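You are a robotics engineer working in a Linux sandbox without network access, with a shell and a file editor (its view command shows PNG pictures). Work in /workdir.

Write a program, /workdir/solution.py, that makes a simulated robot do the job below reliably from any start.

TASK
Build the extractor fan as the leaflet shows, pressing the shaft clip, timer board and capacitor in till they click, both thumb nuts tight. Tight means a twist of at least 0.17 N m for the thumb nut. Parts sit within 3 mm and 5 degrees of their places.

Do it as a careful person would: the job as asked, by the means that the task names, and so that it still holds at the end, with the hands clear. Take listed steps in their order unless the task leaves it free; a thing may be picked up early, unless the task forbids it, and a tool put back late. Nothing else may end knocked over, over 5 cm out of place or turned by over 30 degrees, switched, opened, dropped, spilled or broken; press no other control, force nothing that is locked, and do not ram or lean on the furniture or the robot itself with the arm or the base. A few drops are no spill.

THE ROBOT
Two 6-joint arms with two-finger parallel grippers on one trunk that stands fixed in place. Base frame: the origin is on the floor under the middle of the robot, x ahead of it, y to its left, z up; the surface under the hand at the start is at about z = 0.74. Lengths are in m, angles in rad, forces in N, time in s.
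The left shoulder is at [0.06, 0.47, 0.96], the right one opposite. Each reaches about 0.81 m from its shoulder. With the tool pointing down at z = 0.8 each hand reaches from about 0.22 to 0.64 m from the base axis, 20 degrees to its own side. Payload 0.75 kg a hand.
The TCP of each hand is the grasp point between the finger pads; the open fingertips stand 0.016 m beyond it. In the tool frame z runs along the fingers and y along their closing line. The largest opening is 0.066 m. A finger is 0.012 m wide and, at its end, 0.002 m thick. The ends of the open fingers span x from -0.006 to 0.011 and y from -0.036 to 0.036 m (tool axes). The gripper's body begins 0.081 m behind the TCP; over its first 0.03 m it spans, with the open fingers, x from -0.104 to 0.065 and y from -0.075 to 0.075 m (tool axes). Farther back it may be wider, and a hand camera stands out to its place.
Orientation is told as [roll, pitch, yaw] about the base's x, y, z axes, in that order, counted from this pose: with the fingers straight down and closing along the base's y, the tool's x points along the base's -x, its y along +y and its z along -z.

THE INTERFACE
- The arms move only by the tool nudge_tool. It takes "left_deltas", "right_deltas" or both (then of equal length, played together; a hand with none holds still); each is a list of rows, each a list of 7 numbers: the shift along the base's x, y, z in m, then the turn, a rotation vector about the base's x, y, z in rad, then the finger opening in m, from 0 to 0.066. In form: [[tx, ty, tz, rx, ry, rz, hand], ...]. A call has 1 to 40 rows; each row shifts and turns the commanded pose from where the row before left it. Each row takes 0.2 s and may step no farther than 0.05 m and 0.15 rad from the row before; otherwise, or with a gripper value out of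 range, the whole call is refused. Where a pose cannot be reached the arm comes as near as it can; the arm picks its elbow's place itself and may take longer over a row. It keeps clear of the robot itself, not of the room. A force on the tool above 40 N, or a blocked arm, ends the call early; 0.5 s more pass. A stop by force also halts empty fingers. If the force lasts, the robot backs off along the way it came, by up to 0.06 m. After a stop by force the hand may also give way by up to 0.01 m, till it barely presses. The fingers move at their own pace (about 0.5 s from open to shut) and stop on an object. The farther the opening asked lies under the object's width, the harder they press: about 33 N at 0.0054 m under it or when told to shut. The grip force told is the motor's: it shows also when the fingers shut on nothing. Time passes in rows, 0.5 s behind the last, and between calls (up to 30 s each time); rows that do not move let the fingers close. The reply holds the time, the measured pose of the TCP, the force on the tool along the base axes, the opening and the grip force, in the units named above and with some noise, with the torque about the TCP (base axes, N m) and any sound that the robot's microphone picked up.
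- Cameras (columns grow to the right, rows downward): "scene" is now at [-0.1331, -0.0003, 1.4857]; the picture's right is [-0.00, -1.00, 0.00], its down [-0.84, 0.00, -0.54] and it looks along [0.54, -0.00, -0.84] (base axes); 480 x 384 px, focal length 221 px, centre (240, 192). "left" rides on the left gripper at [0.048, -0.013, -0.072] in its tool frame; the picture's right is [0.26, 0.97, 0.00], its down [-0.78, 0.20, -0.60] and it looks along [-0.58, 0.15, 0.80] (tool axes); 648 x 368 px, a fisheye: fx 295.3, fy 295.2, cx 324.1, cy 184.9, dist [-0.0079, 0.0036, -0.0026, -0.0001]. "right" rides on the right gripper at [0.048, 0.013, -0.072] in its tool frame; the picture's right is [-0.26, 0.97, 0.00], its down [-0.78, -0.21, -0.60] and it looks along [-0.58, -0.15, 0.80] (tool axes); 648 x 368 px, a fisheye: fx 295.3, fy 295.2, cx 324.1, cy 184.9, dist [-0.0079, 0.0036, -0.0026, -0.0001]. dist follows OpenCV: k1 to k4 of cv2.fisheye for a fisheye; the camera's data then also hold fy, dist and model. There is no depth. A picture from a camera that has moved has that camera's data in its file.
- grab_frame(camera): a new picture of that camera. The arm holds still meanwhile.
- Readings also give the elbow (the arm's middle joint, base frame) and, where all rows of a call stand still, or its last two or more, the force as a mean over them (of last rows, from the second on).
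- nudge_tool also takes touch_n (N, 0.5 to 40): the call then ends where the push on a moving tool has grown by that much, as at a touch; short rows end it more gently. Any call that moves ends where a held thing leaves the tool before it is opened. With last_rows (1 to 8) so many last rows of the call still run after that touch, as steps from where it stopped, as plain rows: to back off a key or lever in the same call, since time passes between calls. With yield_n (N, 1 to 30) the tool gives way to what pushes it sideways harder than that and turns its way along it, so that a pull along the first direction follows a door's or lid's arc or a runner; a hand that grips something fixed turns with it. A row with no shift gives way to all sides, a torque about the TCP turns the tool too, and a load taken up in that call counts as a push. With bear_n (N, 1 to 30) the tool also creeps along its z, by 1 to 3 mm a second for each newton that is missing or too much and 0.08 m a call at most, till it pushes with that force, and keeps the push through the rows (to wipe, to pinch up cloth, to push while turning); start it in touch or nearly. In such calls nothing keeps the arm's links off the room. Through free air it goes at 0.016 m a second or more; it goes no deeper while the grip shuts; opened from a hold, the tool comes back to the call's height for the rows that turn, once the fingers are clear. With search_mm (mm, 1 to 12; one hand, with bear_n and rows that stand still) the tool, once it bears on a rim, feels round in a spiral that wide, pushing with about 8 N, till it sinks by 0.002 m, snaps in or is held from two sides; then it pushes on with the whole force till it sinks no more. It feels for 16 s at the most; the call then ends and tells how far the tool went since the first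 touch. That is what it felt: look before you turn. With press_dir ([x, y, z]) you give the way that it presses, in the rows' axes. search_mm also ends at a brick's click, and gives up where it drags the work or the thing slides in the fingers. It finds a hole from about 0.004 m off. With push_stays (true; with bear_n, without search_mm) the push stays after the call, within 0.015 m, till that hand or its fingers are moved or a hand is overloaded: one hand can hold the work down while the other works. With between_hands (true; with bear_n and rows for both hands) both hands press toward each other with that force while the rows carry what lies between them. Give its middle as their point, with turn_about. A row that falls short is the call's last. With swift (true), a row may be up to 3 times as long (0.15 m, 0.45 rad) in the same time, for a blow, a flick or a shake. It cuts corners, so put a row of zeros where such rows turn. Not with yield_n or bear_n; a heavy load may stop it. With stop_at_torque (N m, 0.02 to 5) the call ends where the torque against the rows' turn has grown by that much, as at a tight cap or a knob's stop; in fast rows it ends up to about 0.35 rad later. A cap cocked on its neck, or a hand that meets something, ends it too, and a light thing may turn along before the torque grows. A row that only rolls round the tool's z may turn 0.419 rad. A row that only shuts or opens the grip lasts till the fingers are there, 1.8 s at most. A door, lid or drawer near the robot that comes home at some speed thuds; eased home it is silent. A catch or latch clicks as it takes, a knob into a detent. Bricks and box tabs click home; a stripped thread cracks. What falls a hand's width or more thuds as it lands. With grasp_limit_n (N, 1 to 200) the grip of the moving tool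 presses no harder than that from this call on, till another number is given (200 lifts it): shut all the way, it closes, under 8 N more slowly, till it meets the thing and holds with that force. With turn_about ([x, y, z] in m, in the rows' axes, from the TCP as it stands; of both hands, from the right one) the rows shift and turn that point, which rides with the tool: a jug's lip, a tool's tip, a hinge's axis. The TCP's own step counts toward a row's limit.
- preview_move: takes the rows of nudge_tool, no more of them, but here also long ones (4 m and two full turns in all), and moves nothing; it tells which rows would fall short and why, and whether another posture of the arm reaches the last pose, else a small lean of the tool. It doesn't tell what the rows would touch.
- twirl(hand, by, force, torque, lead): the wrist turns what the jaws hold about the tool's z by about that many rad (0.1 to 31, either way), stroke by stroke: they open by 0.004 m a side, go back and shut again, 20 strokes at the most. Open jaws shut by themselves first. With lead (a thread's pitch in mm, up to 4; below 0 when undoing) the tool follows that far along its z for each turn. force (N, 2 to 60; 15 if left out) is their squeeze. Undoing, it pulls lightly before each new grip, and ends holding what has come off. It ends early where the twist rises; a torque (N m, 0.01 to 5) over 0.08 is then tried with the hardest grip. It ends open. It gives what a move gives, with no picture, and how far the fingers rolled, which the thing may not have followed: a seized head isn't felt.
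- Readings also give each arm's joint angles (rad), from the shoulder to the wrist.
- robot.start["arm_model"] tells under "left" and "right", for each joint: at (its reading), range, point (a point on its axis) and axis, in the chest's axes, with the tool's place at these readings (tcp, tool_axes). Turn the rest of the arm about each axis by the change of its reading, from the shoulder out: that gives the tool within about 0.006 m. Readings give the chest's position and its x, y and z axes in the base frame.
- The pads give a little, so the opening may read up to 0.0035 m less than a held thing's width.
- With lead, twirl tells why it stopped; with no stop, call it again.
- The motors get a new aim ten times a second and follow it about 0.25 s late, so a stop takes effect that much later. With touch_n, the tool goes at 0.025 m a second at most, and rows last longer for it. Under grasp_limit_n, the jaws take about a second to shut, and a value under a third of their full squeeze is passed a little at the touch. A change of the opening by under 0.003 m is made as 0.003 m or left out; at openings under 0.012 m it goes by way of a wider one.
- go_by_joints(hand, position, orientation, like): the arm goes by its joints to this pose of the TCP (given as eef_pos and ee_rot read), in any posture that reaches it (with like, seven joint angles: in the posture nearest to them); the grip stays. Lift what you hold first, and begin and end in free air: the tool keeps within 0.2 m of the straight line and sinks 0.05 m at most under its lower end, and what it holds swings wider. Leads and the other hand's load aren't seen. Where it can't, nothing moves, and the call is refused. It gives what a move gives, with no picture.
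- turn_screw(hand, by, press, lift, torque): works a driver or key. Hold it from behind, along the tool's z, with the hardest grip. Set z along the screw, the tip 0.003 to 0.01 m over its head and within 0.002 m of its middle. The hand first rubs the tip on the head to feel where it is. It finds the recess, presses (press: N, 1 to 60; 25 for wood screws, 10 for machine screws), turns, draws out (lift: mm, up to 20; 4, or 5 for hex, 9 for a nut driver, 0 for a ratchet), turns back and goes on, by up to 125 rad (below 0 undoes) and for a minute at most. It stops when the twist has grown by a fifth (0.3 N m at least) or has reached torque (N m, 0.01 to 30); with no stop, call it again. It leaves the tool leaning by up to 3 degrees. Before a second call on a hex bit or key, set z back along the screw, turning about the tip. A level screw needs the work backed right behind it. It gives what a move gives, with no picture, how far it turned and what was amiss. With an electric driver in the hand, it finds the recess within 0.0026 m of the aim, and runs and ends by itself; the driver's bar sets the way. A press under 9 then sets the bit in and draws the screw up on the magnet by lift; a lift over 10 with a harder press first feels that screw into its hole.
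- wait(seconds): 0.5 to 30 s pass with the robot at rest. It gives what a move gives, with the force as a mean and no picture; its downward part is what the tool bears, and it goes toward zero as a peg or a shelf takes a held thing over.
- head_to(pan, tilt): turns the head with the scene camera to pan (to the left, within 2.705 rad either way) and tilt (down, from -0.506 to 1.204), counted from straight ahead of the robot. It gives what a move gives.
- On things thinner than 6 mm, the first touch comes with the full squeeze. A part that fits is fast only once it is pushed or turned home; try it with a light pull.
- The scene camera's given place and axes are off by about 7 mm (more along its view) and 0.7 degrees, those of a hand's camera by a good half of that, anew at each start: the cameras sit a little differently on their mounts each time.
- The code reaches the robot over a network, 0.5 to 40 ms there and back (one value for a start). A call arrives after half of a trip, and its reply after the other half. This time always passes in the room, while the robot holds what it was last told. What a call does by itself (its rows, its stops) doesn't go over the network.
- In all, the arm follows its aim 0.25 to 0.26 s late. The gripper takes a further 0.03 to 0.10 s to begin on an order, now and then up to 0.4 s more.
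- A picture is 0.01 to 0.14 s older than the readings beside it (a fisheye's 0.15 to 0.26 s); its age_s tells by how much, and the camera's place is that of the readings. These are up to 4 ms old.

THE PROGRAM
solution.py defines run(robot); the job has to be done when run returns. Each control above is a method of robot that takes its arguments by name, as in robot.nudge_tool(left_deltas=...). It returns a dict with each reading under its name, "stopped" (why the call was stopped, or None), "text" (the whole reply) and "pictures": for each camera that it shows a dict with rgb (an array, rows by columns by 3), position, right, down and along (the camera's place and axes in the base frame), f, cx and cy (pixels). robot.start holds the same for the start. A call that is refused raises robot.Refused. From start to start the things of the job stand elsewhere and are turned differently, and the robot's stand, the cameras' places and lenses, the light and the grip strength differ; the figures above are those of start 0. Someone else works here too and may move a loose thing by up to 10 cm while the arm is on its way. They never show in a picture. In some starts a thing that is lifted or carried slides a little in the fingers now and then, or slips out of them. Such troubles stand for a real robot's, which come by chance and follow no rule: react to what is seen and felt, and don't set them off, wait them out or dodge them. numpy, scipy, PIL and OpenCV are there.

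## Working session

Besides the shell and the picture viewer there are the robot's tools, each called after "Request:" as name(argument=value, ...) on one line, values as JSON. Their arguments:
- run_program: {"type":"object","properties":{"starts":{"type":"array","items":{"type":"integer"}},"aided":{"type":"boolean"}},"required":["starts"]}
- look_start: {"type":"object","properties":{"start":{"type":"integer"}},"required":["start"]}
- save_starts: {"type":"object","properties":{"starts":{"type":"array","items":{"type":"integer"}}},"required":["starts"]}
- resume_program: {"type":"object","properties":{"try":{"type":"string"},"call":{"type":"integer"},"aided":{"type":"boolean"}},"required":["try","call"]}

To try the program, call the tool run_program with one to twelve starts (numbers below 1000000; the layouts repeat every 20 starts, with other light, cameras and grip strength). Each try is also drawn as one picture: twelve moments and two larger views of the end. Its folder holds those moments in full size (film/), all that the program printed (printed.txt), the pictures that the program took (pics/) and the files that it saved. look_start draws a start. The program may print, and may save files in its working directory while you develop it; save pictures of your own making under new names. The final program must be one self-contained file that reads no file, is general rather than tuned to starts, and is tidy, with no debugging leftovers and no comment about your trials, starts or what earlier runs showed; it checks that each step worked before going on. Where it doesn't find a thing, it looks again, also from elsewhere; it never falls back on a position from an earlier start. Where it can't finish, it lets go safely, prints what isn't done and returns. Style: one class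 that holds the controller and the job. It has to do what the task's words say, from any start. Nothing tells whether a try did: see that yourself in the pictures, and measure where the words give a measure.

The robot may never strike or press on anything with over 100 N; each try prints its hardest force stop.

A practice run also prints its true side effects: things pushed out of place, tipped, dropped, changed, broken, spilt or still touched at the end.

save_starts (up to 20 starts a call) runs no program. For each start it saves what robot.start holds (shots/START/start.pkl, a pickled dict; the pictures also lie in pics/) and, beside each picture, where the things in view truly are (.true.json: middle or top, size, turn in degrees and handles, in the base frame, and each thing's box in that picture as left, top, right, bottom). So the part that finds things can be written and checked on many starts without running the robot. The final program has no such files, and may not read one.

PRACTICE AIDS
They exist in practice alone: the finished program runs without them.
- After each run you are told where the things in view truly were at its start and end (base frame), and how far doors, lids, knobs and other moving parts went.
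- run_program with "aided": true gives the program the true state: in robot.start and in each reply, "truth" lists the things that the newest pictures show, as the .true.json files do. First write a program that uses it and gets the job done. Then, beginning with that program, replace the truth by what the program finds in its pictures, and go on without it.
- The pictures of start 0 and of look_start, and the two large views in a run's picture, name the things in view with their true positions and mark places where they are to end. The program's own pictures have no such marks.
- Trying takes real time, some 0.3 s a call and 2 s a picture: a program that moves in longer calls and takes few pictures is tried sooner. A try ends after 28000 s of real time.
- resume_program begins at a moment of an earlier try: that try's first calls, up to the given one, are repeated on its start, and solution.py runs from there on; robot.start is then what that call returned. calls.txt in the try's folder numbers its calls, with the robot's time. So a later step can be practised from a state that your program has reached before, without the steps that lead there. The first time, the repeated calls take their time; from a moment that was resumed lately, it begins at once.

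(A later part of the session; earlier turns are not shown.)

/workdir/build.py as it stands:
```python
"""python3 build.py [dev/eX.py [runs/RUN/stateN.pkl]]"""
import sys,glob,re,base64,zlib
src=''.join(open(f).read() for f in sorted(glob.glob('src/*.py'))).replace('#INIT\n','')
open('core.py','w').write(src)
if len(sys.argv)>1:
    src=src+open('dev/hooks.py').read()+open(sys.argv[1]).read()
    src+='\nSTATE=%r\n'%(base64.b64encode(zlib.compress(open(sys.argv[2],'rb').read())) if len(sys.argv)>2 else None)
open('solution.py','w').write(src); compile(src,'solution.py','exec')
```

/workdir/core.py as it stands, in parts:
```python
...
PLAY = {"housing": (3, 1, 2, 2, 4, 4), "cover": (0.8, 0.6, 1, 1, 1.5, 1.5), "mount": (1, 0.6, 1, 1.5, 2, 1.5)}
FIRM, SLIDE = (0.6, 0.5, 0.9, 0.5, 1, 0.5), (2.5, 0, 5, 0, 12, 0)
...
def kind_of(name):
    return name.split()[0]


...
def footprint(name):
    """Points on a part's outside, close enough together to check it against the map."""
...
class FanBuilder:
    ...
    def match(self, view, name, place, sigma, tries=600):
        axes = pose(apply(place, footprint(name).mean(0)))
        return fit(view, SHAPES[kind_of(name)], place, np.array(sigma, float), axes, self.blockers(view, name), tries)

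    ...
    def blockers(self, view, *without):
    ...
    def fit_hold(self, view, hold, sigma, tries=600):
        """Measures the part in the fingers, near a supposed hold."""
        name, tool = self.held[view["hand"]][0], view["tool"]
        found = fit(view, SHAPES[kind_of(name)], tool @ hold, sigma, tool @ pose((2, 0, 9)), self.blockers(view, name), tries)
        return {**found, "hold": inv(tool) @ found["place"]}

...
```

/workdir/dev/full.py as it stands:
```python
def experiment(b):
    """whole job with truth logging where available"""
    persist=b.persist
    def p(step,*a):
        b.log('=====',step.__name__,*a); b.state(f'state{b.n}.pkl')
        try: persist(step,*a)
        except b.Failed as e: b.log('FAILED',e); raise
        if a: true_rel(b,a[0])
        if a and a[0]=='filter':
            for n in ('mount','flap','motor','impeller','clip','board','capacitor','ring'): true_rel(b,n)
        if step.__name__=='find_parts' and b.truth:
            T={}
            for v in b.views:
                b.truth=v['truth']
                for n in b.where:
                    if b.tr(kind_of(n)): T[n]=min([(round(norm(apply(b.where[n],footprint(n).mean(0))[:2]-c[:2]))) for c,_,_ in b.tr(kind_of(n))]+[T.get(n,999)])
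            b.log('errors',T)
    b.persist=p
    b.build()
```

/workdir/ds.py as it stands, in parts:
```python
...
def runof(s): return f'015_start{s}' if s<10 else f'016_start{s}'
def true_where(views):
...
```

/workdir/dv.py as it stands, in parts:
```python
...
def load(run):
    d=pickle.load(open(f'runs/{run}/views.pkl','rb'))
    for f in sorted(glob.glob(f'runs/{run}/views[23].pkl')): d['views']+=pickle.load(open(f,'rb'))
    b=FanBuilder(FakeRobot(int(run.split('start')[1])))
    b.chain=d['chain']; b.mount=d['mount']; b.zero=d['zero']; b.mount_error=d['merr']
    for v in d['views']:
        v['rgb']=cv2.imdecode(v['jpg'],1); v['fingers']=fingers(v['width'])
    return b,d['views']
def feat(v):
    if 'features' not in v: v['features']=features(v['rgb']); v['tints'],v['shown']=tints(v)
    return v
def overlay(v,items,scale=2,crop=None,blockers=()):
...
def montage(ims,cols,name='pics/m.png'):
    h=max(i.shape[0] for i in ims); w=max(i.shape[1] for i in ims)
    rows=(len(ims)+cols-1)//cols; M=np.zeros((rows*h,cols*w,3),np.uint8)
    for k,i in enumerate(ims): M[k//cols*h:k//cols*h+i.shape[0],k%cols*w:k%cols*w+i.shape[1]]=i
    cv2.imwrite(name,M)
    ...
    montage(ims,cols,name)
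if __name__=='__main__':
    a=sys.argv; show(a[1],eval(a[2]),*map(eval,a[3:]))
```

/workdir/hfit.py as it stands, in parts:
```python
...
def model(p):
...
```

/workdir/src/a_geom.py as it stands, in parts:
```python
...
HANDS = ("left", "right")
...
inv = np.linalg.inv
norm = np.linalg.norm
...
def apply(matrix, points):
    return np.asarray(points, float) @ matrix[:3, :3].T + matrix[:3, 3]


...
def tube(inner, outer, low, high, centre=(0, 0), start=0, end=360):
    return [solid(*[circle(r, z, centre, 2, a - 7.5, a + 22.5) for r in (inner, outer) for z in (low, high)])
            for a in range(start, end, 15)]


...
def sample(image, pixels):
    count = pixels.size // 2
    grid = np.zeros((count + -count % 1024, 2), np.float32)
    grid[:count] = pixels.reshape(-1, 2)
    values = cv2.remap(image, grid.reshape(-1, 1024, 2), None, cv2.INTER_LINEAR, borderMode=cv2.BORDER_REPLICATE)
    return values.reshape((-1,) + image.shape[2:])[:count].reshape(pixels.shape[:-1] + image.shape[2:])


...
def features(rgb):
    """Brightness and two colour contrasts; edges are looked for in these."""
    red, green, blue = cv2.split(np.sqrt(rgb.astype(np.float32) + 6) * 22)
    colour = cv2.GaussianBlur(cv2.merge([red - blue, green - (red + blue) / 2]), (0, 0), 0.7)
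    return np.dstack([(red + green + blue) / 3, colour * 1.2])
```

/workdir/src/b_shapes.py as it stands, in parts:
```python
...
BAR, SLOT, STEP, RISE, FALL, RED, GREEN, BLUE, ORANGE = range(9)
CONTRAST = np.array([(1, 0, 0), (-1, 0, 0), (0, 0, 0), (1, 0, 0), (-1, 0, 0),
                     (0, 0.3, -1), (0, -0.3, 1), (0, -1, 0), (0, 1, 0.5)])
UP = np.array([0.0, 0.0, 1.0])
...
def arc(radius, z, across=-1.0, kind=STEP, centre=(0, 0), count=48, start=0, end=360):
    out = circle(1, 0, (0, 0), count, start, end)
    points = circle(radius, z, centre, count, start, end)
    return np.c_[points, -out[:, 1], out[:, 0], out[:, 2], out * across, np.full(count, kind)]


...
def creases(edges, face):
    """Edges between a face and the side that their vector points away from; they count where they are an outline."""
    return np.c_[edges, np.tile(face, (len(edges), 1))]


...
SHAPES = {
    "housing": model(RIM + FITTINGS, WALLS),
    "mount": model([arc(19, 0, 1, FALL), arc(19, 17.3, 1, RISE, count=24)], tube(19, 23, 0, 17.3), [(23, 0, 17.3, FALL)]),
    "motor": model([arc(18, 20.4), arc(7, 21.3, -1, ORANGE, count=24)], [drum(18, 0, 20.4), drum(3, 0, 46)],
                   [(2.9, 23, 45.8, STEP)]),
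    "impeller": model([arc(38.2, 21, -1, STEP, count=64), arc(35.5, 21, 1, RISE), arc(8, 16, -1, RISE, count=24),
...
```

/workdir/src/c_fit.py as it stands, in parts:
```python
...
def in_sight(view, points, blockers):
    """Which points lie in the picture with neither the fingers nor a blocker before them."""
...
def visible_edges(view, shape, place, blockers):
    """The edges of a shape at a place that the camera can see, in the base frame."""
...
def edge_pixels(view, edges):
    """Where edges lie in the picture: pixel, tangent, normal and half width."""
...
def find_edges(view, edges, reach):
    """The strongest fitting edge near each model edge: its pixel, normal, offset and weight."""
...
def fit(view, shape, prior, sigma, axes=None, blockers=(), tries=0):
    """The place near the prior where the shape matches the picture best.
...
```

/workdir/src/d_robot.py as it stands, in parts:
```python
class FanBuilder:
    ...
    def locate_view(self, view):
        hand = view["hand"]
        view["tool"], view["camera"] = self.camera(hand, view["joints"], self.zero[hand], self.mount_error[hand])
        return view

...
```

```bash
cd /workdir && grep -n "candidate mount\|FAILED" runs/035_start117/out.txt | head -30; ls -la runs/035_start117 runs/035_start116 | head -60; cat t49.py
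```

```text
65:[60 143s] candidate mount [646. 148.] 0.44 [0.38, 0.44]
66:[60 143s] candidate mount [562. -50.] 0.2 [0.08]
67:[60 143s] candidate mount [628. 133.] 0.19 [0.36, 0.44]
68:[60 143s] candidate mount [532.  13.] 0.15 [0.23]
69:[60 143s] candidate mount [439. 217.] 0.15 [0.12, 0.19]
70:[60 143s] candidate mount [565. 130.] 0.15 [0.01, 0.0]
71:[60 143s] candidate mount [670. 151.] 0.14 [0.37, 0.44]
72:[60 143s] candidate mount [559. -26.] 0.13 [0.2, 0.06]
73:[60 143s] candidate mount [406. 400.] 0.13 [0.06, 0.09]
74:[60 143s] candidate mount [649. 172.] 0.12 [0.35, 0.44]
75:[60 143s] candidate mount [ 367. -278.] 0.12 [0.03, 0.14]
76:[60 143s] candidate mount [580. 235.] 0.11 [0.09, 0.09]
77:[60 143s] candidate mount [421. 232.] 0.11 [0.11, 0.13]
78:[60 143s] candidate mount [ 385. -293.] 0.1 [0.11, 0.14]
79:[60 143s] candidate mount [ 529. -182.] 0.1 [0.18]
80:[60 143s] candidate mount [505.   7.] 0.1 [0.17, 0.16]
81:[60 143s] candidate mount [ 382. -413.] 0.09 [0.19, 0.28]
82:[60 143s] candidate mount [562. 106.] 0.09 [0.0, 0.0]
83:[60 143s] candidate mount [ 694. -149.] 0.09 [0.13]
84:[60 143s] candidate mount [445. 142.] 0.09 [0.15, 0.16]
85:[60 143s] candidate mount [565. 154.] 0.08 [0.0, 0.01]
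86:[60 143s] candidate mount [745. 724.] 0.08 [0.03, 0.01]
87:[60 143s] candidate mount [625. 160.] 0.08 [0.35, 0.43]
88:[60 143s] candidate mount [ 499. -188.] 0.08 [0.19, 0.27]
89:[60 143s] candidate mount [658. 127.] 0.07 [0.36, 0.44]
90:[60 143s] candidate mount [454. 199.] 0.07 [0.07, 0.13]
91:[60 143s] candidate mount [562. -74.] 0.07 [0.01]
92:[60 143s] candidate mount [739. -95.] 0.07 [0.08, 0.06]
107:[86 216s] candidate mount [646. 148.] 0.45 [0.38, 0.44]
108:[86 216s] candidate mount [628. 133.] 0.19 [0.36, 0.44]
runs/035_start116:
total 1676
drwxr-xr-x  2 agent agent    4096 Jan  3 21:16 .
drwxr-xr-x 85 agent agent    4096 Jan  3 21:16 ..
-rw-r--r--  1 agent agent   21363 Jan  1  1970 calls.txt
-rw-r--r--  1 agent agent 1056820 Jan  1  1970 film.png
-rw-r--r--  1 agent agent   43551 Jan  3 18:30 out.txt
-rw-r--r--  1 agent agent     105 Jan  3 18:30 printed.txt
-rw-r--r--  1 agent agent  105889 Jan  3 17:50 solution.py
-rw-r--r--  1 agent agent    8940 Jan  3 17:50 state0.pkl
-rw-r--r--  1 agent agent   30809 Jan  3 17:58 state156.pkl
-rw-r--r--  1 agent agent   30963 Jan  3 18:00 state224.pkl
-rw-r--r--  1 agent agent   30970 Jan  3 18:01 state276.pkl
-rw-r--r--  1 agent agent   30754 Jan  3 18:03 state338.pkl
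-rw-r--r--  1 agent agent   30450 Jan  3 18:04 state389.pkl
-rw-r--r--  1 agent agent   31000 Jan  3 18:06 state438.pkl
-rw-r--r--  1 agent agent   31005 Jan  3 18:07 state489.pkl
-rw-r--r--  1 agent agent   31010 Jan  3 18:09 state580.pkl
-rw-r--r--  1 agent agent   31015 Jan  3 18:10 state620.pkl
-rw-r--r--  1 agent agent   31020 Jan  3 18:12 state666.pkl
-rw-r--r--  1 agent agent   31025 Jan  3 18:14 state710.pkl
-rw-r--r--  1 agent agent   23812 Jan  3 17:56 state86.pkl
-rw-r--r--  1 agent agent   32945 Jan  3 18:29 state884.pkl
-rw-r--r--  1 agent agent   32423 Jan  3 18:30 state924.pkl

runs/035_start117:
total 17908
drwxr-xr-x  2 agent agent     4096 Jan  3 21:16 .
drwxr-xr-x 85 agent agent     4096 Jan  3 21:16 ..
-rw-r--r--  1 agent agent     2445 Jan  1  1970 calls.txt
-rw-r--r--  1 agent agent  1139990 Jan  1  1970 film.png
-rw-r--r--  1 agent agent     8092 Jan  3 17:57 out.txt
-rw-r--r--  1 agent agent      338 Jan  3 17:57 printed.txt
-rw-r--r--  1 agent agent   105889 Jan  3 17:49 solution.py
-rw-r--r--  1 agent agent     8933 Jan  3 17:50 state0.pkl
-rw-r--r--  1 agent agent    24795 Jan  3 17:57 state113.pkl
-rw-r--r--  1 agent agent 17020015 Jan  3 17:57 views.pkl
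from ds import *
import time
run,n=sys.argv[1],sys.argv[2]
st=pickle.load(open(f'runs/{run}/state{n}.pkl','rb'))
b=FanBuilder(FakeRobot(int(run.split('start')[1]))); b.where=st['where']; b.note=lambda *a:print(*a)
for n,T in b.where.items(): print(n,apply(T,footprint(n).mean(0))[:2].round(),round(np.degrees(yaw_of(T))), *( [] if n=='holder' else ['pick %.1f free %.1f'%(b.rate(n,T,b.maps(n)).min(),b.rate(n,T,b.maps(things={})).min())]))
try: b.choose_stand()
except Exception as e: print(e)
```

```bash
cd /workdir && python3 build.py dev/full.py && cat > t60.py <<'EOF'
from ds import *
yy,xx=np.mgrid[:368,:648]; m=np.hypot(xx-324,yy-184)<295
def stats(rgb):
    g=features(rgb)[...,0]
    G=lambda a:np.hypot(cv2.Sobel(a,cv2.CV_32F,1,0),cv2.Sobel(a,cv2.CV_32F,0,1))[m]
    return np.percentile(G(g),99.3)/np.percentile(G(cv2.GaussianBlur(g,(0,0),2)),99.3),np.median(g[m]),np.percentile(G(g),99.3)/8,1.48*np.median(np.abs(g-cv2.GaussianBlur(g,(0,0),1))[m])
for run in [runof(s) for s in range(20)]+['035_start117']:
    b,V=load(run); W=true_where(V); b.where=dict(W)
    for h in HANDS:
        S=[v for v in V[:12] if v['hand']==h]
        A=np.array([stats(v['rgb']) for v in S])
        out={}
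        for n in ('mount','board','nut 1','nut 2','motor','clip'):
            c=W[n][:3,3]; v=min(S,key=lambda v:norm(v['camera'][:2,3]-c[:2]))
            if norm(v['camera'][:2,3]-c[:2])<170 and in_sight(b.locate_view(v),apply(W[n],footprint(n)),[]).all():
                out[n]=round(float(b.match(feat(v),n,W[n],(7,7,1,.5,.5,3))['match']),2)
        print(run[9:],h[0],A.mean(0),A.std(0)[:3],out)
EOF
python3 t60.py
```

```text
0 l [  2.1  220.54  42.21   1.12] [0.17 6.24 6.69] {'mount': 0.82, 'nut 2': 0.94, 'clip': 0.99}
0 r [  3.02 229.79  63.93   1.89] [ 0.47  2.82 14.86] {}
1 l [  2.27 231.36  49.49   1.55] [0.18 5.65 4.93] {}
1 r [  1.74 258.75  36.7    1.21] [0.09 3.61 3.68] {'board': 0.68}
2 l [  2.12 218.38  46.36   2.34] [0.15 5.05 5.95] {'mount': 0.58, 'nut 1': 0.9, 'nut 2': 0.91, 'motor': 0.76, 'clip': 0.88}
2 r [  2.38 239.54  51.95   1.84] [0.18 7.73 9.29] {}
3 l [  2.4  207.61  49.55   1.01] [0.14 5.68 7.38] {'nut 1': 0.93, 'nut 2': 0.94, 'motor': 0.79}
3 r [  2.61 224.31  57.04   1.47] [ 0.41  4.24 13.12] {'board': 0.8}
4 l [  1.86 229.37  38.98   1.73] [0.08 3.65 2.83] {'mount': 0.57, 'nut 2': 0.93, 'motor': 0.72}
4 r [  2.64 226.76  57.13   2.47] [ 0.33  4.42 13.26] {}
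5 l [  2.39 250.75  55.49   0.94] [0.2 2.9 8. ] {'clip': 0.93}
5 r [  1.79 266.17  38.34   1.44] [0.05 4.81 2.92] {'board': 0.68, 'nut 1': 0.9}
6 l [  2.19 214.17  48.45   1.31] [0.13 3.94 4.78] {'mount': 0.73, 'nut 1': 0.93, 'motor': 0.8}
6 r [  2.21 232.21  45.53   1.67] [0.08 6.79 6.25] {'board': 0.72, 'nut 2': 0.93, 'motor': 0.83}
7 l [  1.79 227.86  38.11   1.4 ] [0.1  6.68 3.29] {'nut 1': 0.89, 'nut 2': 0.91, 'motor': 0.64, 'clip': 0.8}
7 r [  2.31 236.2   46.74   1.15] [0.07 3.95 4.85] {}
8 l [  2.17 226.17  47.03   1.38] [0.08 3.71 4.55] {'board': 0.75, 'nut 1': 0.88, 'motor': 0.64}
8 r [  2.07 233.45  42.77   1.14] [0.15 2.52 5.86] {}
9 l [  2.03 238.15  45.19   0.86] [0.08 2.76 4.42] {'mount': 0.77, 'nut 1': 0.9, 'nut 2': 0.86}
9 r [  2.14 255.8   46.6    1.39] [0.15 8.57 5.58] {'board': 0.85}
10 l [  2.28 228.65  50.04   1.15] [0.2  5.21 8.92] {'motor': 0.74}
10 r [  1.82 253.8   41.94   1.64] [0.09 3.   4.3 ] {'board': 0.51}
11 l [  2.16 234.01  51.31   1.95] [0.08 7.21 3.11] {'mount': 0.82, 'clip': 0.72}
11 r [  2.01 264.65  40.98   1.22] [0.12 7.89 5.3 ] {'mount': 0.7, 'board': 0.62}
12 l [  1.85 234.15  39.86   0.87] [0.09 4.2  4.47] {'nut 2': 0.89}
12 r [  2.46 243.22  56.38   1.24] [0.21 5.8  8.23] {'board': 0.51}
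13 l [  2.38 217.14  53.68   0.91] [0.23 8.   8.64] {'nut 2': 0.95}
13 r [  1.94 230.55  40.27   2.26] [0.08 2.62 7.17] {'clip': 0.76}
14 l [  1.81 226.78  35.55   0.88] [0.07 4.15 2.49] {'mount': 0.4, 'nut 1': 0.85, 'nut 2': 0.91, 'motor': 0.59}
14 r [  2.43 250.07  55.43   1.36] [0.24 4.48 6.84] {}
15 l [  1.87 241.91  37.79   1.41] [0.1  8.62 3.2 ] {'nut 2': 0.89, 'motor': 0.72, 'clip': 0.71}
15 r [  1.99 264.89  43.81   0.89] [0.16 4.51 6.13] {'board': 0.69}
16 l [  2.23 220.76  49.31   1.22] [0.12 5.25 6.49] {'mount': 0.74, 'motor': 0.79}
16 r [  1.83 271.03  40.86   1.39] [0.08 9.19 4.27] {'board': 0.66}
17 l [  2.08 231.63  48.7    2.12] [0.13 4.77 5.23] {'nut 2': 0.9, 'clip': 0.93}
17 r [  1.77 253.61  37.07   1.61] [0.08 6.65 3.52] {}
18 l [  2.16 208.06  47.5    0.91] [0.15 5.76 5.3 ] {'mount': 0.7, 'motor': 0.63, 'clip': 0.72}
18 r [  2.71 232.81  58.24   2.36] [ 0.36  9.34 11.77] {'board': 0.73, 'clip': 0.75}
19 l [  2.36 241.24  53.07   1.1 ] [0.16 5.03 6.93] {'nut 1': 0.84, 'motor': 0.8, 'clip': 0.91}
19 r [  1.84 241.84  37.38   0.83] [0.07 7.33 3.54] {'board': 0.63}
117 l [  1.69 218.48  33.05   1.4 ] [0.06 6.25 3.2 ] {'nut 2': 0.81, 'clip': 0.95}
117 r [  2.14 243.96  44.96   1.  ] [0.15 7.45 5.63] {}
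```

```bash
cd /workdir && cat > t61.py <<'EOF'
from ds import *
def crisp(rgb):
    g=features(rgb)[...,0]
    s=np.hypot(cv2.Sobel(g,cv2.CV_32F,1,0),cv2.Sobel(g,cv2.CV_32F,0,1))
    return np.percentile(s[:,100:548],99.3)/8
R={}
for d in sorted(glob.glob('shots/*'),key=lambda d:int(d[6:])):
    s=pickle.load(open(d+'/start.pkl','rb'))
    for h in HANDS: R[d[6:]+h[0]]=crisp(s['pictures'][h]['rgb'])
print({k:round(float(v)) for k,v in R.items() if int(k[:-1])<200}); print(np.percentile(list(R.values()),[0,2,10,50,90,100]))
for run in ['035_start117',runof(14),runof(4),runof(7)]:
    b,V=load(run); W=true_where(V); b.where=dict(W)
    for v in V[:12]:
        n='mount'; c=W[n][:3,3]; b.locate_view(v)
        if norm(v['camera'][:2,3]-c[:2])<300 and in_sight(v,apply(W[n],footprint(n)),[]).all():
            feat(v); f=v['features']; o=[]
            for g in (1,1.25,1.5,1.75):
                v['features']=f*g; o.append(round(float(b.match(v,n,W[n],(7,7,1,.5,.5,3))['match']),2))
            print(run,v['n'],v['hand'],round(norm(v['camera'][:3,3]-c)),o)
EOF
python3 t61.py
```

```text
{'0l': 44, '0r': 68, '1l': 53, '1r': 37, '2l': 47, '2r': 53, '3l': 44, '3r': 49, '4l': 42, '4r': 48, '5l': 53, '5r': 38, '6l': 50, '6r': 50, '7l': 37, '7r': 48, '8l': 50, '8r': 43, '9l': 48, '9r': 50, '10l': 53, '10r': 40, '11l': 52, '11r': 40, '12l': 41, '12r': 53, '13l': 48, '13r': 41, '14l': 38, '14r': 69, '15l': 41, '15r': 47, '16l': 53, '16r': 42, '17l': 48, '17r': 38, '18l': 39, '18r': 56, '19l': 49, '19r': 40, '100l': 49, '100r': 55, '101l': 43, '101r': 46, '102l': 42, '102r': 45, '103l': 36, '103r': 47, '116l': 39, '116r': 37, '117l': 35, '117r': 47}
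[34.   35.9  38.46 46.75 55.02 77.66]
035_start117 5 left 448 [0.4, 0.4, 0.4, 0.4]
035_start117 7 left 417 [0.35, 0.35, 0.36, 0.36]
016_start14 3 left 425 [0.43, 0.43, 0.43, 0.43]
016_start14 5 left 382 [0.4, 0.41, 0.41, 0.41]
016_start14 9 left 429 [0.41, 0.43, 0.43, 0.43]
015_start4 7 left 397 [0.5, 0.52, 0.52, 0.53]
015_start4 9 left 418 [0.57, 0.57, 0.57, 0.57]
015_start7 5 left 388 [0.64, 0.65, 0.65, 0.65]
015_start7 9 left 390 [0.59, 0.6, 0.61, 0.63]
015_start7 11 left 475 [0.54, 0.54, 0.55, 0.54]
```

```bash
cd /workdir && cat > t62.py <<'EOF'
from ds import *
ims=[]
for run,ns in [('035_start117',(5,7)),(runof(14),(5,)),(runof(0),(3,5,7,9))]:
    b,V=load(run); W=true_where(V); b.where=dict(W)
    for v in V[:12]:
        n='mount'; c=W[n][:3,3]; b.locate_view(v)
        if v['n'] in ns and in_sight(v,apply(W[n],footprint(n)),[]).all():
            feat(v); f=b.match(v,n,W[n],(7,7,1,.5,.5,3))
            e=visible_edges(v,SHAPES[n],f['place'],b.blockers(v,n)); _,_,off,w=find_edges(v,e,2); own=apply(inv(f['place']),e[:,:3]); r=norm(own[:,:2],axis=1).round(); z=np.where(own[:,2]<.1,0,np.where(own[:,2]>17,17,8))
            print(run,v['n'],round(f['match'],2),[(int(a),int(c),int(((r==a)&(z==c)).sum()),round(float(np.median(off[(r==a)&(z==c)])),2),round(float(w[(r==a)&(z==c)].mean()),2)) for a,c in sorted(set(zip(r,z)))])
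            ims.append(overlay(v,[(SHAPES[n],f['place'])],6,(330,330)))
montage(ims,3)
EOF
python3 t62.py
```

```text
035_start117 5 0.4 [(19, 0, 21, -0.48, 0.97), (19, 17, 24, 0.42, 0.56), (23, 0, 30, 0.66, 1.0), (23, 8, 20, 0.19, 0.79), (23, 17, 34, 1.26, 0.76)]
035_start117 7 0.35 [(19, 0, 22, -0.15, 0.92), (19, 17, 24, 0.17, 0.55), (23, 0, 30, 1.0, 1.0), (23, 8, 20, -0.55, 0.38), (23, 17, 34, -1.16, 0.47)]
016_start14 5 0.4 [(19, 0, 48, -0.89, 0.88), (19, 17, 24, -1.3, 0.38), (23, 0, 6, 0.3, 1.0), (23, 17, 58, 0.66, 0.87)]
015_start0 3 0.62 [(19, 0, 22, 0.08, 1.0), (19, 17, 24, -0.35, 0.31), (23, 0, 30, 0.95, 1.0), (23, 8, 20, 0.05, 1.0), (23, 17, 34, 0.34, 0.97)]
015_start0 5 0.82 [(19, 0, 29, -0.22, 1.0), (19, 17, 24, 0.17, 0.64), (23, 0, 24, 0.19, 1.0), (23, 8, 20, 0.13, 1.0), (23, 17, 40, 0.18, 1.0)]
015_start0 9 0.77 [(19, 0, 24, -0.01, 1.0), (19, 17, 24, 0.18, 0.61), (23, 0, 29, 0.72, 1.0), (23, 8, 20, -0.05, 1.0), (23, 17, 35, 0.13, 1.0)]
```

View /workdir/pics/m.png

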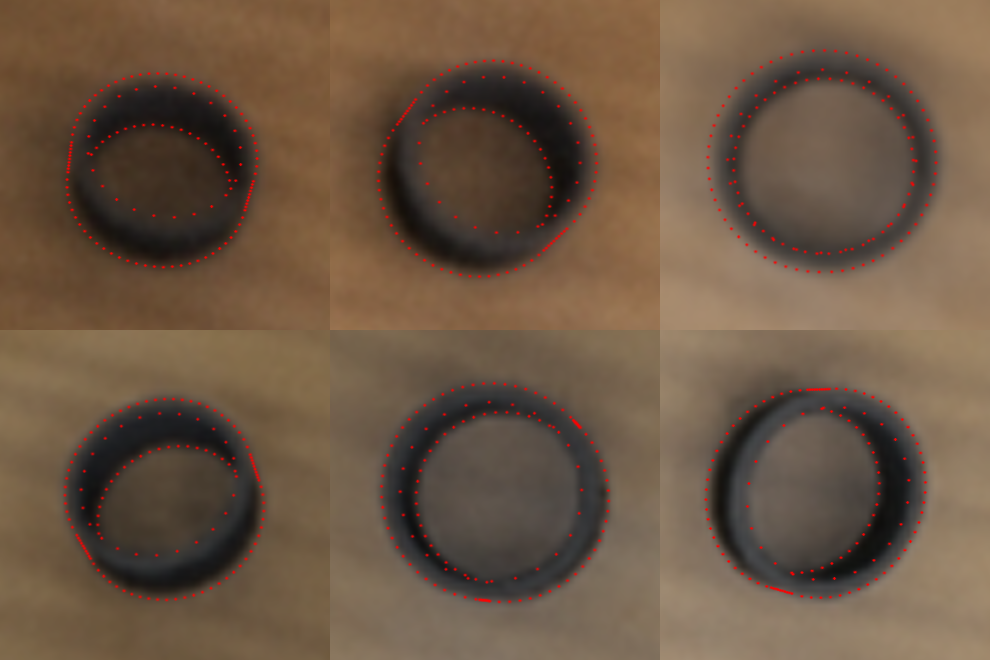

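```bash
cd /workdir && cat > t63.py <<'EOF'
from ds import *
P=[0]
def find_edges2(view, edges, reach):
    centre, tangent, normal, half = edge_pixels(view, edges)
    offsets = np.arange(-reach, reach + 0.01, 0.5)
    def profile(shift):
        spots = centre[:, None] + (offsets + shift[:, None])[..., None] * normal[:, None]
        return sum(sample(view["features"], spots + along * tangent[:, None]) for along in (-1.3, 0, 1.3)) / 3
    kind = edges[:, 9:].astype(int)
    ahead, behind = profile(0.7 - half), profile(-0.7 - half)
    change = ahead - behind - ((profile(half + 0.7) - profile(half - 0.7)) * (kind <= SLOT)[..., None] if (kind <= SLOT).any() else 0)
    plain = np.where(kind == STEP, norm(change, axis=2), (change * CONTRAST[kind]).sum(2))
    light = (ahead + behind)[..., 0]
    strength = plain * np.where(kind <= SLOT, 1, (light / light.mean(1)[:, None]) ** P[0])
    peaks = (strength[:, 1:-1] >= strength[:, :-2]) & (strength[:, 1:-1] >= strength[:, 2:])
    merit = peaks * np.sqrt(plain[:, 1:-1].clip(0)) * np.exp(-0.7 * (offsets[1:-1] / reach) ** 2)
    best, each = merit.argmax(1) + 1, np.arange(len(edges))
    before, top, after = (strength[each, best + k] for k in (-1, 0, 1))
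    offset = offsets[best] + 0.25 * np.clip((before - after) / (before - 2 * top + after - 1e-9), -2, 2)
    weight = np.clip((plain[each, best] - 3) / 12, 0, 1) * (merit.max(1) > 0)
    return centre + normal * offset[:, None], normal, offset, weight
core.find_edges=find_edges2
PS=(0,1,2,3.4)
if __name__=='__main__':
  D={}
  for run in ['035_start117']+[runof(s) for s in (14,4,7,0,12,18,13)]:
    b,V=load(run); W=true_where(V); b.where=dict(W)
    for v in V[:12]:
      b.locate_view(v)
      for n in W:
        c=W[n][:3,3]
        if n!='holder' and norm(v['camera'][:2,3]-c[:2])<200 and in_sight(v,apply(W[n],footprint(n)),[]).all():
            feat(v); o=[]; P[0]=0; T=b.match(v,n,W[n],(7,7,1,.5,.5,3))['place']
            for P[0] in PS: o.append(b.match(v,n,T,(7,7,1,.5,.5,3),0)['match'])
            D.setdefault(kind_of(n),[]).append(o)
  for n,o in D.items(): print(n,len(o),np.mean(o,0),np.percentile(o,10,axis=0),np.min(o,0))
EOF
python3 t63.py
```

```text
impeller 11 [0.71 0.79 0.84 0.86] [0.66 0.75 0.8  0.82] [0.57 0.68 0.77 0.81]
nut 20 [0.89 0.96 0.97 0.91] [0.82 0.93 0.96 0.88] [0.81 0.92 0.95 0.86]
clip 10 [0.78 0.82 0.85 0.89] [0.71 0.74 0.77 0.78] [0.71 0.73 0.75 0.78]
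flap 11 [0.85 0.86 0.86 0.85] [0.78 0.79 0.79 0.79] [0.77 0.78 0.77 0.77]
board 7 [0.75 0.78 0.78 0.72] [0.63 0.63 0.61 0.59] [0.49 0.49 0.48 0.47]
capacitor 10 [0.84 0.83 0.78 0.68] [0.8  0.74 0.66 0.55] [0.71 0.69 0.65 0.53]
filter 13 [0.83 0.84 0.83 0.79] [0.69 0.72 0.72 0.68] [0.61 0.67 0.69 0.65]
mount 12 [0.6  0.64 0.67 0.67] [0.42 0.47 0.57 0.6 ] [0.4  0.46 0.52 0.55]
motor 10 [0.66 0.68 0.69 0.67] [0.59 0.61 0.63 0.58] [0.55 0.55 0.52 0.49]
housing 2 [0.77 0.78 0.78 0.78] [0.76 0.77 0.77 0.77] [0.75 0.76 0.76 0.76]
ring 4 [0.92 0.92 0.93 0.92] [0.9  0.91 0.91 0.91] [0.89 0.9  0.9  0.9 ]
```

```bash
cd /workdir && ls -la runs/*/views*.pkl | awk '$5>3000000{print $9}' | tr '\n' ' ' && cat > t64.py <<'EOF'
from t63 import *
D={}
for run in sys.argv[1:]:
    b,V=load(run)
    for v in V:
        if not v.get('fits'): continue
        feat(v); b.where=v['where']; b.held=v['held']; b.fitted=v['fitted']; done=set()
        for n,T in v['fits']:
            if n in done: continue
            done.add(n)
            held=b.held[v['hand']] and b.held[v['hand']][0]==n
            o=[]
            for P[0] in PS:
                f=b.fit_hold(v,inv(v['tool'])@T,np.array(PLAY.get(n,FIRM),float),0) if held else b.match(v,n,T,(2,2,1,.3,.3,1),0)
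                o.append((f['match'],*apply(f['place'],footprint(n).mean(0))))
            o=np.array(o)
            if o[0,0]>0.12: D.setdefault((kind_of(n),'held' if held else 'seat' if n in b.fitted else 'table'),[]).append(np.r_[o[:,0],norm(o[2,1:3]-o[0,1:3]),o[2,3]-o[0,3]])
        v.clear()
for n,o in sorted(D.items()): o=np.array(o); print(n,len(o),o.mean(0),o.min(0)[:4],o[:,4].max().round(2))
EOF
timeout 570 python3 t64.py 031_start12 031_start14 031_start16
```

```text
runs/007_start1/views.pkl runs/007_start12/views.pkl runs/007_start16/views.pkl runs/007_start19/views.pkl runs/008_start12/views.pkl runs/008_start16/views.pkl runs/008_start19/views.pkl runs/009_start16/views.pkl runs/010_start12/views.pkl runs/010_start16/views.pkl runs/011_start12/views.pkl runs/012_start12/views.pkl runs/013_start12/views.pkl runs/014_start12/views.pkl runs/015_start0/views.pkl runs/015_start1/views.pkl runs/015_start2/views.pkl runs/015_start3/views.pkl runs/015_start4/views.pkl runs/015_start5/views.pkl runs/015_start6/views.pkl runs/015_start7/views.pkl runs/015_start8/views.pkl runs/015_start9/views.pkl runs/016_start10/views.pkl runs/016_start11/views.pkl runs/016_start12/views.pkl runs/016_start13/views.pkl runs/016_start14/views.pkl runs/016_start15/views.pkl runs/016_start16/views.pkl runs/016_start17/views.pkl runs/016_start18/views.pkl runs/016_start19/views.pkl runs/022_start1/views.pkl runs/022_start3/views.pkl runs/024_start8/views.pkl runs/025_start7/views.pkl runs/026_start7/views.pkl runs/027_start11/views.pkl runs/027_start15/views.pkl runs/029_start5/views.pkl runs/030_start15/views.pkl runs/031_start12/views.pkl runs/031_start14/views.pkl runs/031_start16/views.pkl runs/033_start10/views.pkl runs/035_start117/views.pkl ('board', 'held') 6 [ 0.46  0.5   0.52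  0.51  0.11 -0.06] [0.21 0.21 0.2  0.19] 0.37
('board', 'seat') 2 [0.43 0.45 0.43 0.41 0.52 0.03] [0.37 0.39 0.39 0.38] 0.96
('board', 'table') 4 [0.6  0.62 0.63 0.61 0.23 0.04] [0.46 0.5  0.51 0.52] 0.51
('capacitor', 'held') 12 [ 0.8   0.78  0.74  0.7   0.1  -0.21] [0.56 0.52 0.5  0.46] 0.2
('capacitor', 'seat') 2 [ 0.89  0.88  0.87  0.78  0.29 -0.68] [0.83 0.87 0.84 0.77] 0.35
('capacitor', 'table') 10 [ 0.89  0.88  0.84  0.78  0.33 -0.52] [0.83 0.8  0.77 0.72] 0.75
('clip', 'held') 10 [0.68 0.69 0.68 0.61 0.21 0.1 ] [0.46 0.48 0.49 0.45] 0.41
('clip', 'seat') 2 [0.91 0.91 0.92 0.9  0.18 0.17] [0.87 0.87 0.9  0.88] 0.32
('clip', 'table') 4 [0.88 0.9  0.9  0.9  0.24 0.13] [0.79 0.83 0.86 0.88] 0.54
('cover', 'held') 6 [0.75 0.73 0.7  0.66 0.03 0.01] [0.73 0.7  0.68 0.63] 0.06
('cover', 'seat') 11 [ 0.8   0.81  0.81  0.77  0.15 -0.04] [0.75 0.75 0.72 0.66] 0.22
('cover', 'table') 4 [ 0.81  0.78  0.75  0.69  0.05 -0.02] [0.78 0.75 0.71 0.65] 0.1
('filter', 'held') 6 [ 0.7   0.69  0.68  0.67  0.06 -0.2 ] [0.64 0.63 0.63 0.63] 0.07
('filter', 'seat') 2 [0.87 0.83 0.77 0.71 0.02 0.29] [0.86 0.82 0.75 0.69] 0.03
('filter', 'table') 4 [0.82 0.77 0.72 0.67 0.02 0.21] [0.77 0.71 0.67 0.62] 0.03
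('flap', 'held') 6 [0.93 0.94 0.92 0.9  0.1  0.01] [0.89 0.86 0.79 0.77] 0.33
('flap', 'seat') 2 [ 0.62  0.61  0.58  0.54  0.26 -0.03] [0.49 0.47 0.46 0.39] 0.36
('flap', 'table') 4 [0.77 0.77 0.76 0.74 0.16 0.04] [0.71 0.7  0.7  0.7 ] 0.29
('housing', 'held') 4 [ 0.75  0.76  0.77  0.77  0.02 -0.01] [0.7  0.71 0.72 0.73] 0.03
('housing', 'table') 62 [ 0.84  0.85  0.85  0.85  0.02 -0.02] [0.58 0.59 0.6  0.61] 0.17
('impeller', 'held') 6 [ 0.77  0.78  0.77  0.71  0.06 -0.09] [0.74 0.75 0.73 0.67] 0.11
('impeller', 'seat') 2 [ 0.77  0.85  0.9   0.86  0.16 -0.47] [0.77 0.85 0.9  0.86] 0.18
('impeller', 'table') 4 [ 0.85  0.9   0.91  0.86  0.18 -0.48] [0.82 0.88 0.9  0.84] 0.22
('motor', 'held') 7 [ 0.55  0.54  0.54  0.53  0.11 -0.13] [0.42 0.39 0.42 0.43] 0.23
('motor', 'seat') 2 [ 0.67  0.7   0.69  0.63  0.39 -1.03] [0.65 0.7  0.67 0.58] 0.44
('motor', 'table') 4 [ 0.72  0.75  0.77  0.77  0.28 -0.63] [0.68 0.72 0.75 0.74] 0.31
('mount', 'held') 6 [0.67 0.65 0.62 0.57 0.1  0.13] [0.62 0.6  0.58 0.54] 0.15
('mount', 'seat') 2 [0.42 0.41 0.4  0.39 0.07 0.28] [0.41 0.41 0.4  0.39] 0.08
('mount', 'table') 4 [0.54 0.53 0.51 0.49 0.13 0.32] [0.52 0.5  0.48 0.46] 0.18
('nut', 'held') 6 [ 0.64  0.6   0.56  0.52  0.12 -0.11] [0.39 0.38 0.39 0.41] 0.18
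('nut', 'seat') 2 [0.51 0.48 0.44 0.41 0.21 0.07] [0.47 0.43 0.4  0.38] 0.24
('nut', 'table') 4 [ 0.91  0.89  0.83  0.76  0.37 -0.65] [0.86 0.84 0.78 0.71] 0.63
('ring', 'held') 6 [ 0.78  0.8   0.81  0.81  0.03 -0.03] [0.69 0.71 0.72 0.73] 0.05
('ring', 'seat') 2 [0.81 0.86 0.88 0.85 0.02 0.08] [0.78 0.83 0.85 0.83] 0.02
('ring', 'table') 4 [ 0.86  0.89  0.9   0.91  0.09 -0.13] [0.84 0.87 0.9  0.91] 0.12
```

```bash
cd /workdir && cat > t65.py <<'EOF'
from ds import *
ims=[]; part=sys.argv[1]
for run in sys.argv[2:]:
    b,V=load(run)
    for v in V:
        F=[T for n,T in v.get('fits',[]) if n==part]
        if not F or 'where' not in v: continue
        b.where=v['where']; b.held=v['held']; b.fitted=v['fitted']; n=part
        if b.held[v['hand']]: continue
        feat(v); f=b.match(v,n,F[0],(2,2,1,.3,.3,1),0)
        if f['match']<0.15: continue
        e=visible_edges(v,SHAPES[kind_of(n)],f['place'],b.blockers(v,n)); _,_,off,w=find_edges(v,e,2.5); own=apply(inv(f['place']),e[:,:3]); r=norm(own[:,:2],axis=1).round(); z=np.where(np.abs(e[:,5])>.5,-1,own[:,2].round())
        print(run[9:],v['n'],round(f['match'],2),[(int(a),int(c),int(((r==a)&(z==c)).sum()),round(float(np.median(off[(r==a)&(z==c)])),1),round(float(w[(r==a)&(z==c)].mean()),1)) for a,c in sorted(set(zip(r,z)))])
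        ims.append(overlay(v,[(SHAPES[kind_of(n)],f['place'])],2,(270,270)))
montage(ims[:15],5)
EOF
python3 t65.py mount 031_start12 031_start16 024_start8 025_start7 027_start11 027_start15
```

```text
12 107 0.56 [(19, 0, 22, -0.3, 0.7), (19, 17, 19, 1.2, 0.5), (23, -1, 20, -0.8, 0.5), (23, 0, 24, 0.2, 1.0), (23, 17, 29, -0.1, 0.9)]
12 111 0.53 [(19, 0, 17, -0.6, 0.8), (19, 17, 18, -0.6, 0.4), (23, -1, 20, -0.3, 0.5), (23, 0, 22, 0.3, 1.0), (23, 17, 28, -0.1, 0.9)]
12 175 0.43 [(19, 17, 24, 1.1, 0.7), (23, -1, 20, -2.5, 0.1), (23, 17, 42, -0.0, 0.9)]
8 114 0.62 [(19, 0, 19, 0.0, 1.0), (19, 17, 24, 1.0, 0.5), (23, -1, 20, -0.1, 1.0), (23, 0, 28, 1.4, 0.8), (23, 17, 36, 0.0, 1.0)]
8 118 0.56 [(19, 0, 16, 0.2, 1.0), (19, 17, 20, 1.0, 0.7), (23, -1, 20, -0.0, 1.0), (23, 0, 27, -1.5, 0.4), (23, 17, 27, 0.1, 0.9)]
8 140 0.58 [(19, 0, 20, -0.6, 0.8), (19, 17, 19, 1.7, 0.7), (23, -1, 20, -0.1, 0.9), (23, 0, 21, 0.9, 1.0), (23, 17, 30, -0.0, 0.9)]
8 144 0.55 [(19, 0, 17, -1.0, 0.9), (19, 17, 15, 1.9, 0.9), (23, -1, 20, -0.2, 1.0), (23, 0, 19, 0.9, 1.0), (23, 17, 25, 0.0, 1.0)]
8 215 0.4 [(19, 17, 24, 1.3, 0.6), (23, -1, 20, -2.2, 0.3), (23, 0, 22, -0.1, 1.0), (23, 17, 41, -0.1, 0.9)]
7 114 0.51 [(19, 0, 30, -0.4, 0.6), (19, 17, 22, 1.3, 0.6), (23, -1, 20, -0.7, 0.5), (23, 0, 20, 0.2, 1.0), (23, 17, 37, -0.0, 0.8)]
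7 116 0.47 [(19, 0, 18, -0.7, 0.6), (19, 17, 17, 0.0, 0.3), (23, -1, 20, -0.4, 0.5), (23, 0, 20, 0.4, 1.0), (23, 17, 27, -0.1, 0.8)]
15 129 0.52 [(19, 0, 22, -0.1, 0.9), (19, 17, 21, -0.7, 0.3), (23, -1, 20, 0.1, 0.7), (23, 0, 25, 0.9, 0.9), (23, 17, 31, -0.1, 1.0)]
15 133 0.49 [(19, 0, 21, -0.3, 0.9), (19, 17, 18, 1.0, 0.5), (23, -1, 20, -0.2, 0.8), (23, 0, 26, 1.5, 0.9), (23, 17, 24, -0.0, 0.9)]
15 150 0.55 [(19, 0, 30, -0.4, 0.7), (19, 17, 22, 0.7, 0.4), (23, -1, 20, -0.8, 0.7), (23, 0, 21, 0.2, 1.0), (23, 17, 36, -0.1, 0.8)]
15 154 0.47 [(19, 0, 21, -0.7, 0.6), (19, 17, 18, -0.6, 0.5), (23, -1, 20, -0.5, 0.6), (23, 0, 20, 0.2, 1.0), (23, 17, 29, -0.1, 0.7)]
15 214 0.37 [(19, 17, 24, 0.7, 0.7), (23, -1, 20, -1.9, 0.9), (23, 17, 42, 0.2, 1.0)]
```

View /workdir/pics/m.png

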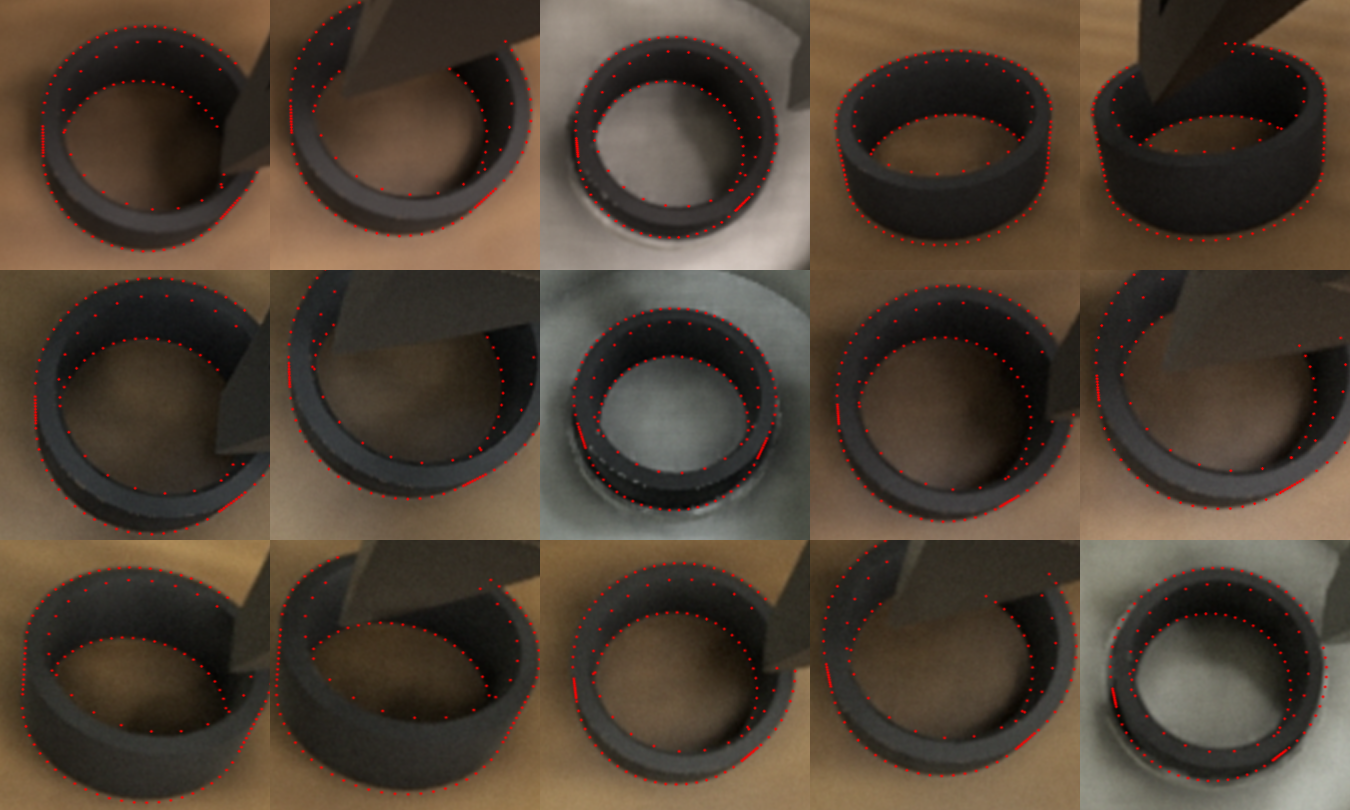

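```bash
cd /workdir && cat > t66.py <<'EOF'
from ds import *
import os
if not os.path.exists('/tmp/mountviews.pkl'):
    L=[]
    for run in '031_start12 031_start16 024_start8 025_start7 027_start15 022_start1 022_start3 030_start15 033_start10 026_start7'.split():
        b,V=load(run)
        for v in V:
            F=[T for n,T in v.get('fits',[]) if n=='mount']
            if not F or 'where' not in v: continue
            b.where=v['where']; b.held=v['held']; b.fitted=v.get('fitted',[]); feat(v)
            L.append(('held' if b.held[v['hand']] else 'seat' if 'mount' in b.fitted else 'table',v,F[0],b.blockers(v,'mount')))
    for run in ['035_start117']+[runof(s) for s in (14,4,7,0,12,18,13)]:
        b,V=load(run); W=true_where(V); b.where=dict(W); n='mount'
        for v in V[:12]:
            b.locate_view(v)
            if norm(v['camera'][:2,3]-W[n][:2,3])<300 and in_sight(v,apply(W[n],footprint(n)),[]).all():
                L.append(('far',feat(v),b.match(v,n,W[n],(7,7,1,.5,.5,3))['place'],b.blockers(v,n)))
    pickle.dump(L,open('/tmp/mountviews.pkl','wb'))
L=pickle.load(open('/tmp/mountviews.pkl','rb'))
def shape(ri,ro,z0,z1): return model([],tube(ri,ro,0,z1),[(ro,z0,z1,FALL)],[creases(arc(ri,z,1,FALL),f) for z,f in((z0,-UP),(z1,UP))])
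def ev(S):
    D={}
    for k,v,T,B in L:
        f=fit(v,S,T,np.array([2,2,1,.3,.3,1.]),None,B)
        D.setdefault(k,[]).append((f['match'],*(f['place']-T)[:3,3]))
    return D
base=ev(SHAPES['mount']); ok={k:np.array(o)[:,0]>.2 for k,o in base.items()}
def pr(t,D): print(t,*['%s %d %.2f/%.2f dxy %.2f dz %.2f |'%(k,len(o),o[:,0].mean(),o[:,0].min(),norm(o[:,1:3],axis=1).mean(),o[:,3].mean()) for k,o in ((k,np.array(o)[ok[k]]) for k,o in D.items())],flush=True)
pr('base',base)
for p in eval(sys.argv[1]): pr(p,ev(shape(*p)))
EOF
timeout 570 python3 t66.py "[(19,23,0.6,17.3),(18.7,23,0.6,17.3),(18.7,22.8,0.6,17.3),(18.7,22.8,1,17.3),(18.5,22.8,1,17.3),(18.7,22.6,1,17.3),(18.5,22.6,1,17.3),(18.7,22.8,1.4,17.3)]"
```

```text
base table 24 0.53/0.47 dxy 0.08 dz -0.04 | held 32 0.65/0.47 dxy 0.08 dz 0.11 | seat 6 0.46/0.37 dxy 0.06 dz 0.04 | far 19 0.57/0.35 dxy 0.16 dz -0.14 |
(19, 23, 0.6, 17.3) table 24 0.54/0.42 dxy 0.23 dz -0.02 | held 32 0.69/0.40 dxy 0.22 dz -0.06 | seat 6 0.54/0.40 dxy 0.26 dz -0.02 | far 19 0.55/0.32 dxy 0.22 dz -0.21 |
(18.7, 23, 0.6, 17.3) table 24 0.58/0.46 dxy 0.20 dz 0.02 | held 32 0.68/0.43 dxy 0.20 dz 0.08 | seat 6 0.59/0.52 dxy 0.27 dz -0.06 | far 19 0.58/0.33 dxy 0.23 dz -0.19 |
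(18.7, 22.8, 0.6, 17.3) table 24 0.57/0.43 dxy 0.35 dz 0.55 | held 32 0.69/0.41 dxy 0.55 dz 0.50 | seat 6 0.58/0.53 dxy 0.39 dz 0.48 | far 19 0.62/0.37 dxy 0.27 dz -0.17 |
(18.7, 22.8, 1, 17.3) table 24 0.56/0.46 dxy 0.32 dz 0.58 | held 32 0.68/0.39 dxy 0.61 dz 0.31 | seat 6 0.56/0.50 dxy 0.44 dz 0.50 | far 19 0.63/0.37 dxy 0.30 dz -0.20 |
(18.5, 22.8, 1, 17.3) table 24 0.57/0.48 dxy 0.34 dz 0.64 | held 32 0.67/0.42 dxy 0.62 dz 0.49 | seat 6 0.58/0.50 dxy 0.39 dz 0.64 | far 19 0.64/0.39 dxy 0.35 dz -0.18 |
(18.7, 22.6, 1, 17.3) table 24 0.51/0.43 dxy 0.57 dz 0.69 | held 32 0.65/0.35 dxy 0.94 dz 0.56 | seat 6 0.49/0.44 dxy 0.45 dz 0.74 | far 19 0.66/0.41 dxy 0.45 dz -0.16 |
(18.5, 22.6, 1, 17.3) table 24 0.54/0.44 dxy 0.65 dz 0.91 | held 32 0.67/0.37 dxy 0.98 dz 0.86 | seat 6 0.54/0.45 dxy 0.44 dz 0.95 | far 19 0.67/0.43 dxy 0.43 dz -0.13 |
(18.7, 22.8, 1.4, 17.3) table 24 0.56/0.49 dxy 0.43 dz 0.71 | held 32 0.67/0.38 dxy 0.64 dz 0.03 | seat 6 0.50/0.39 dxy 0.44 dz 0.47 | far 19 0.63/0.38 dxy 0.39 dz -0.22 |
```

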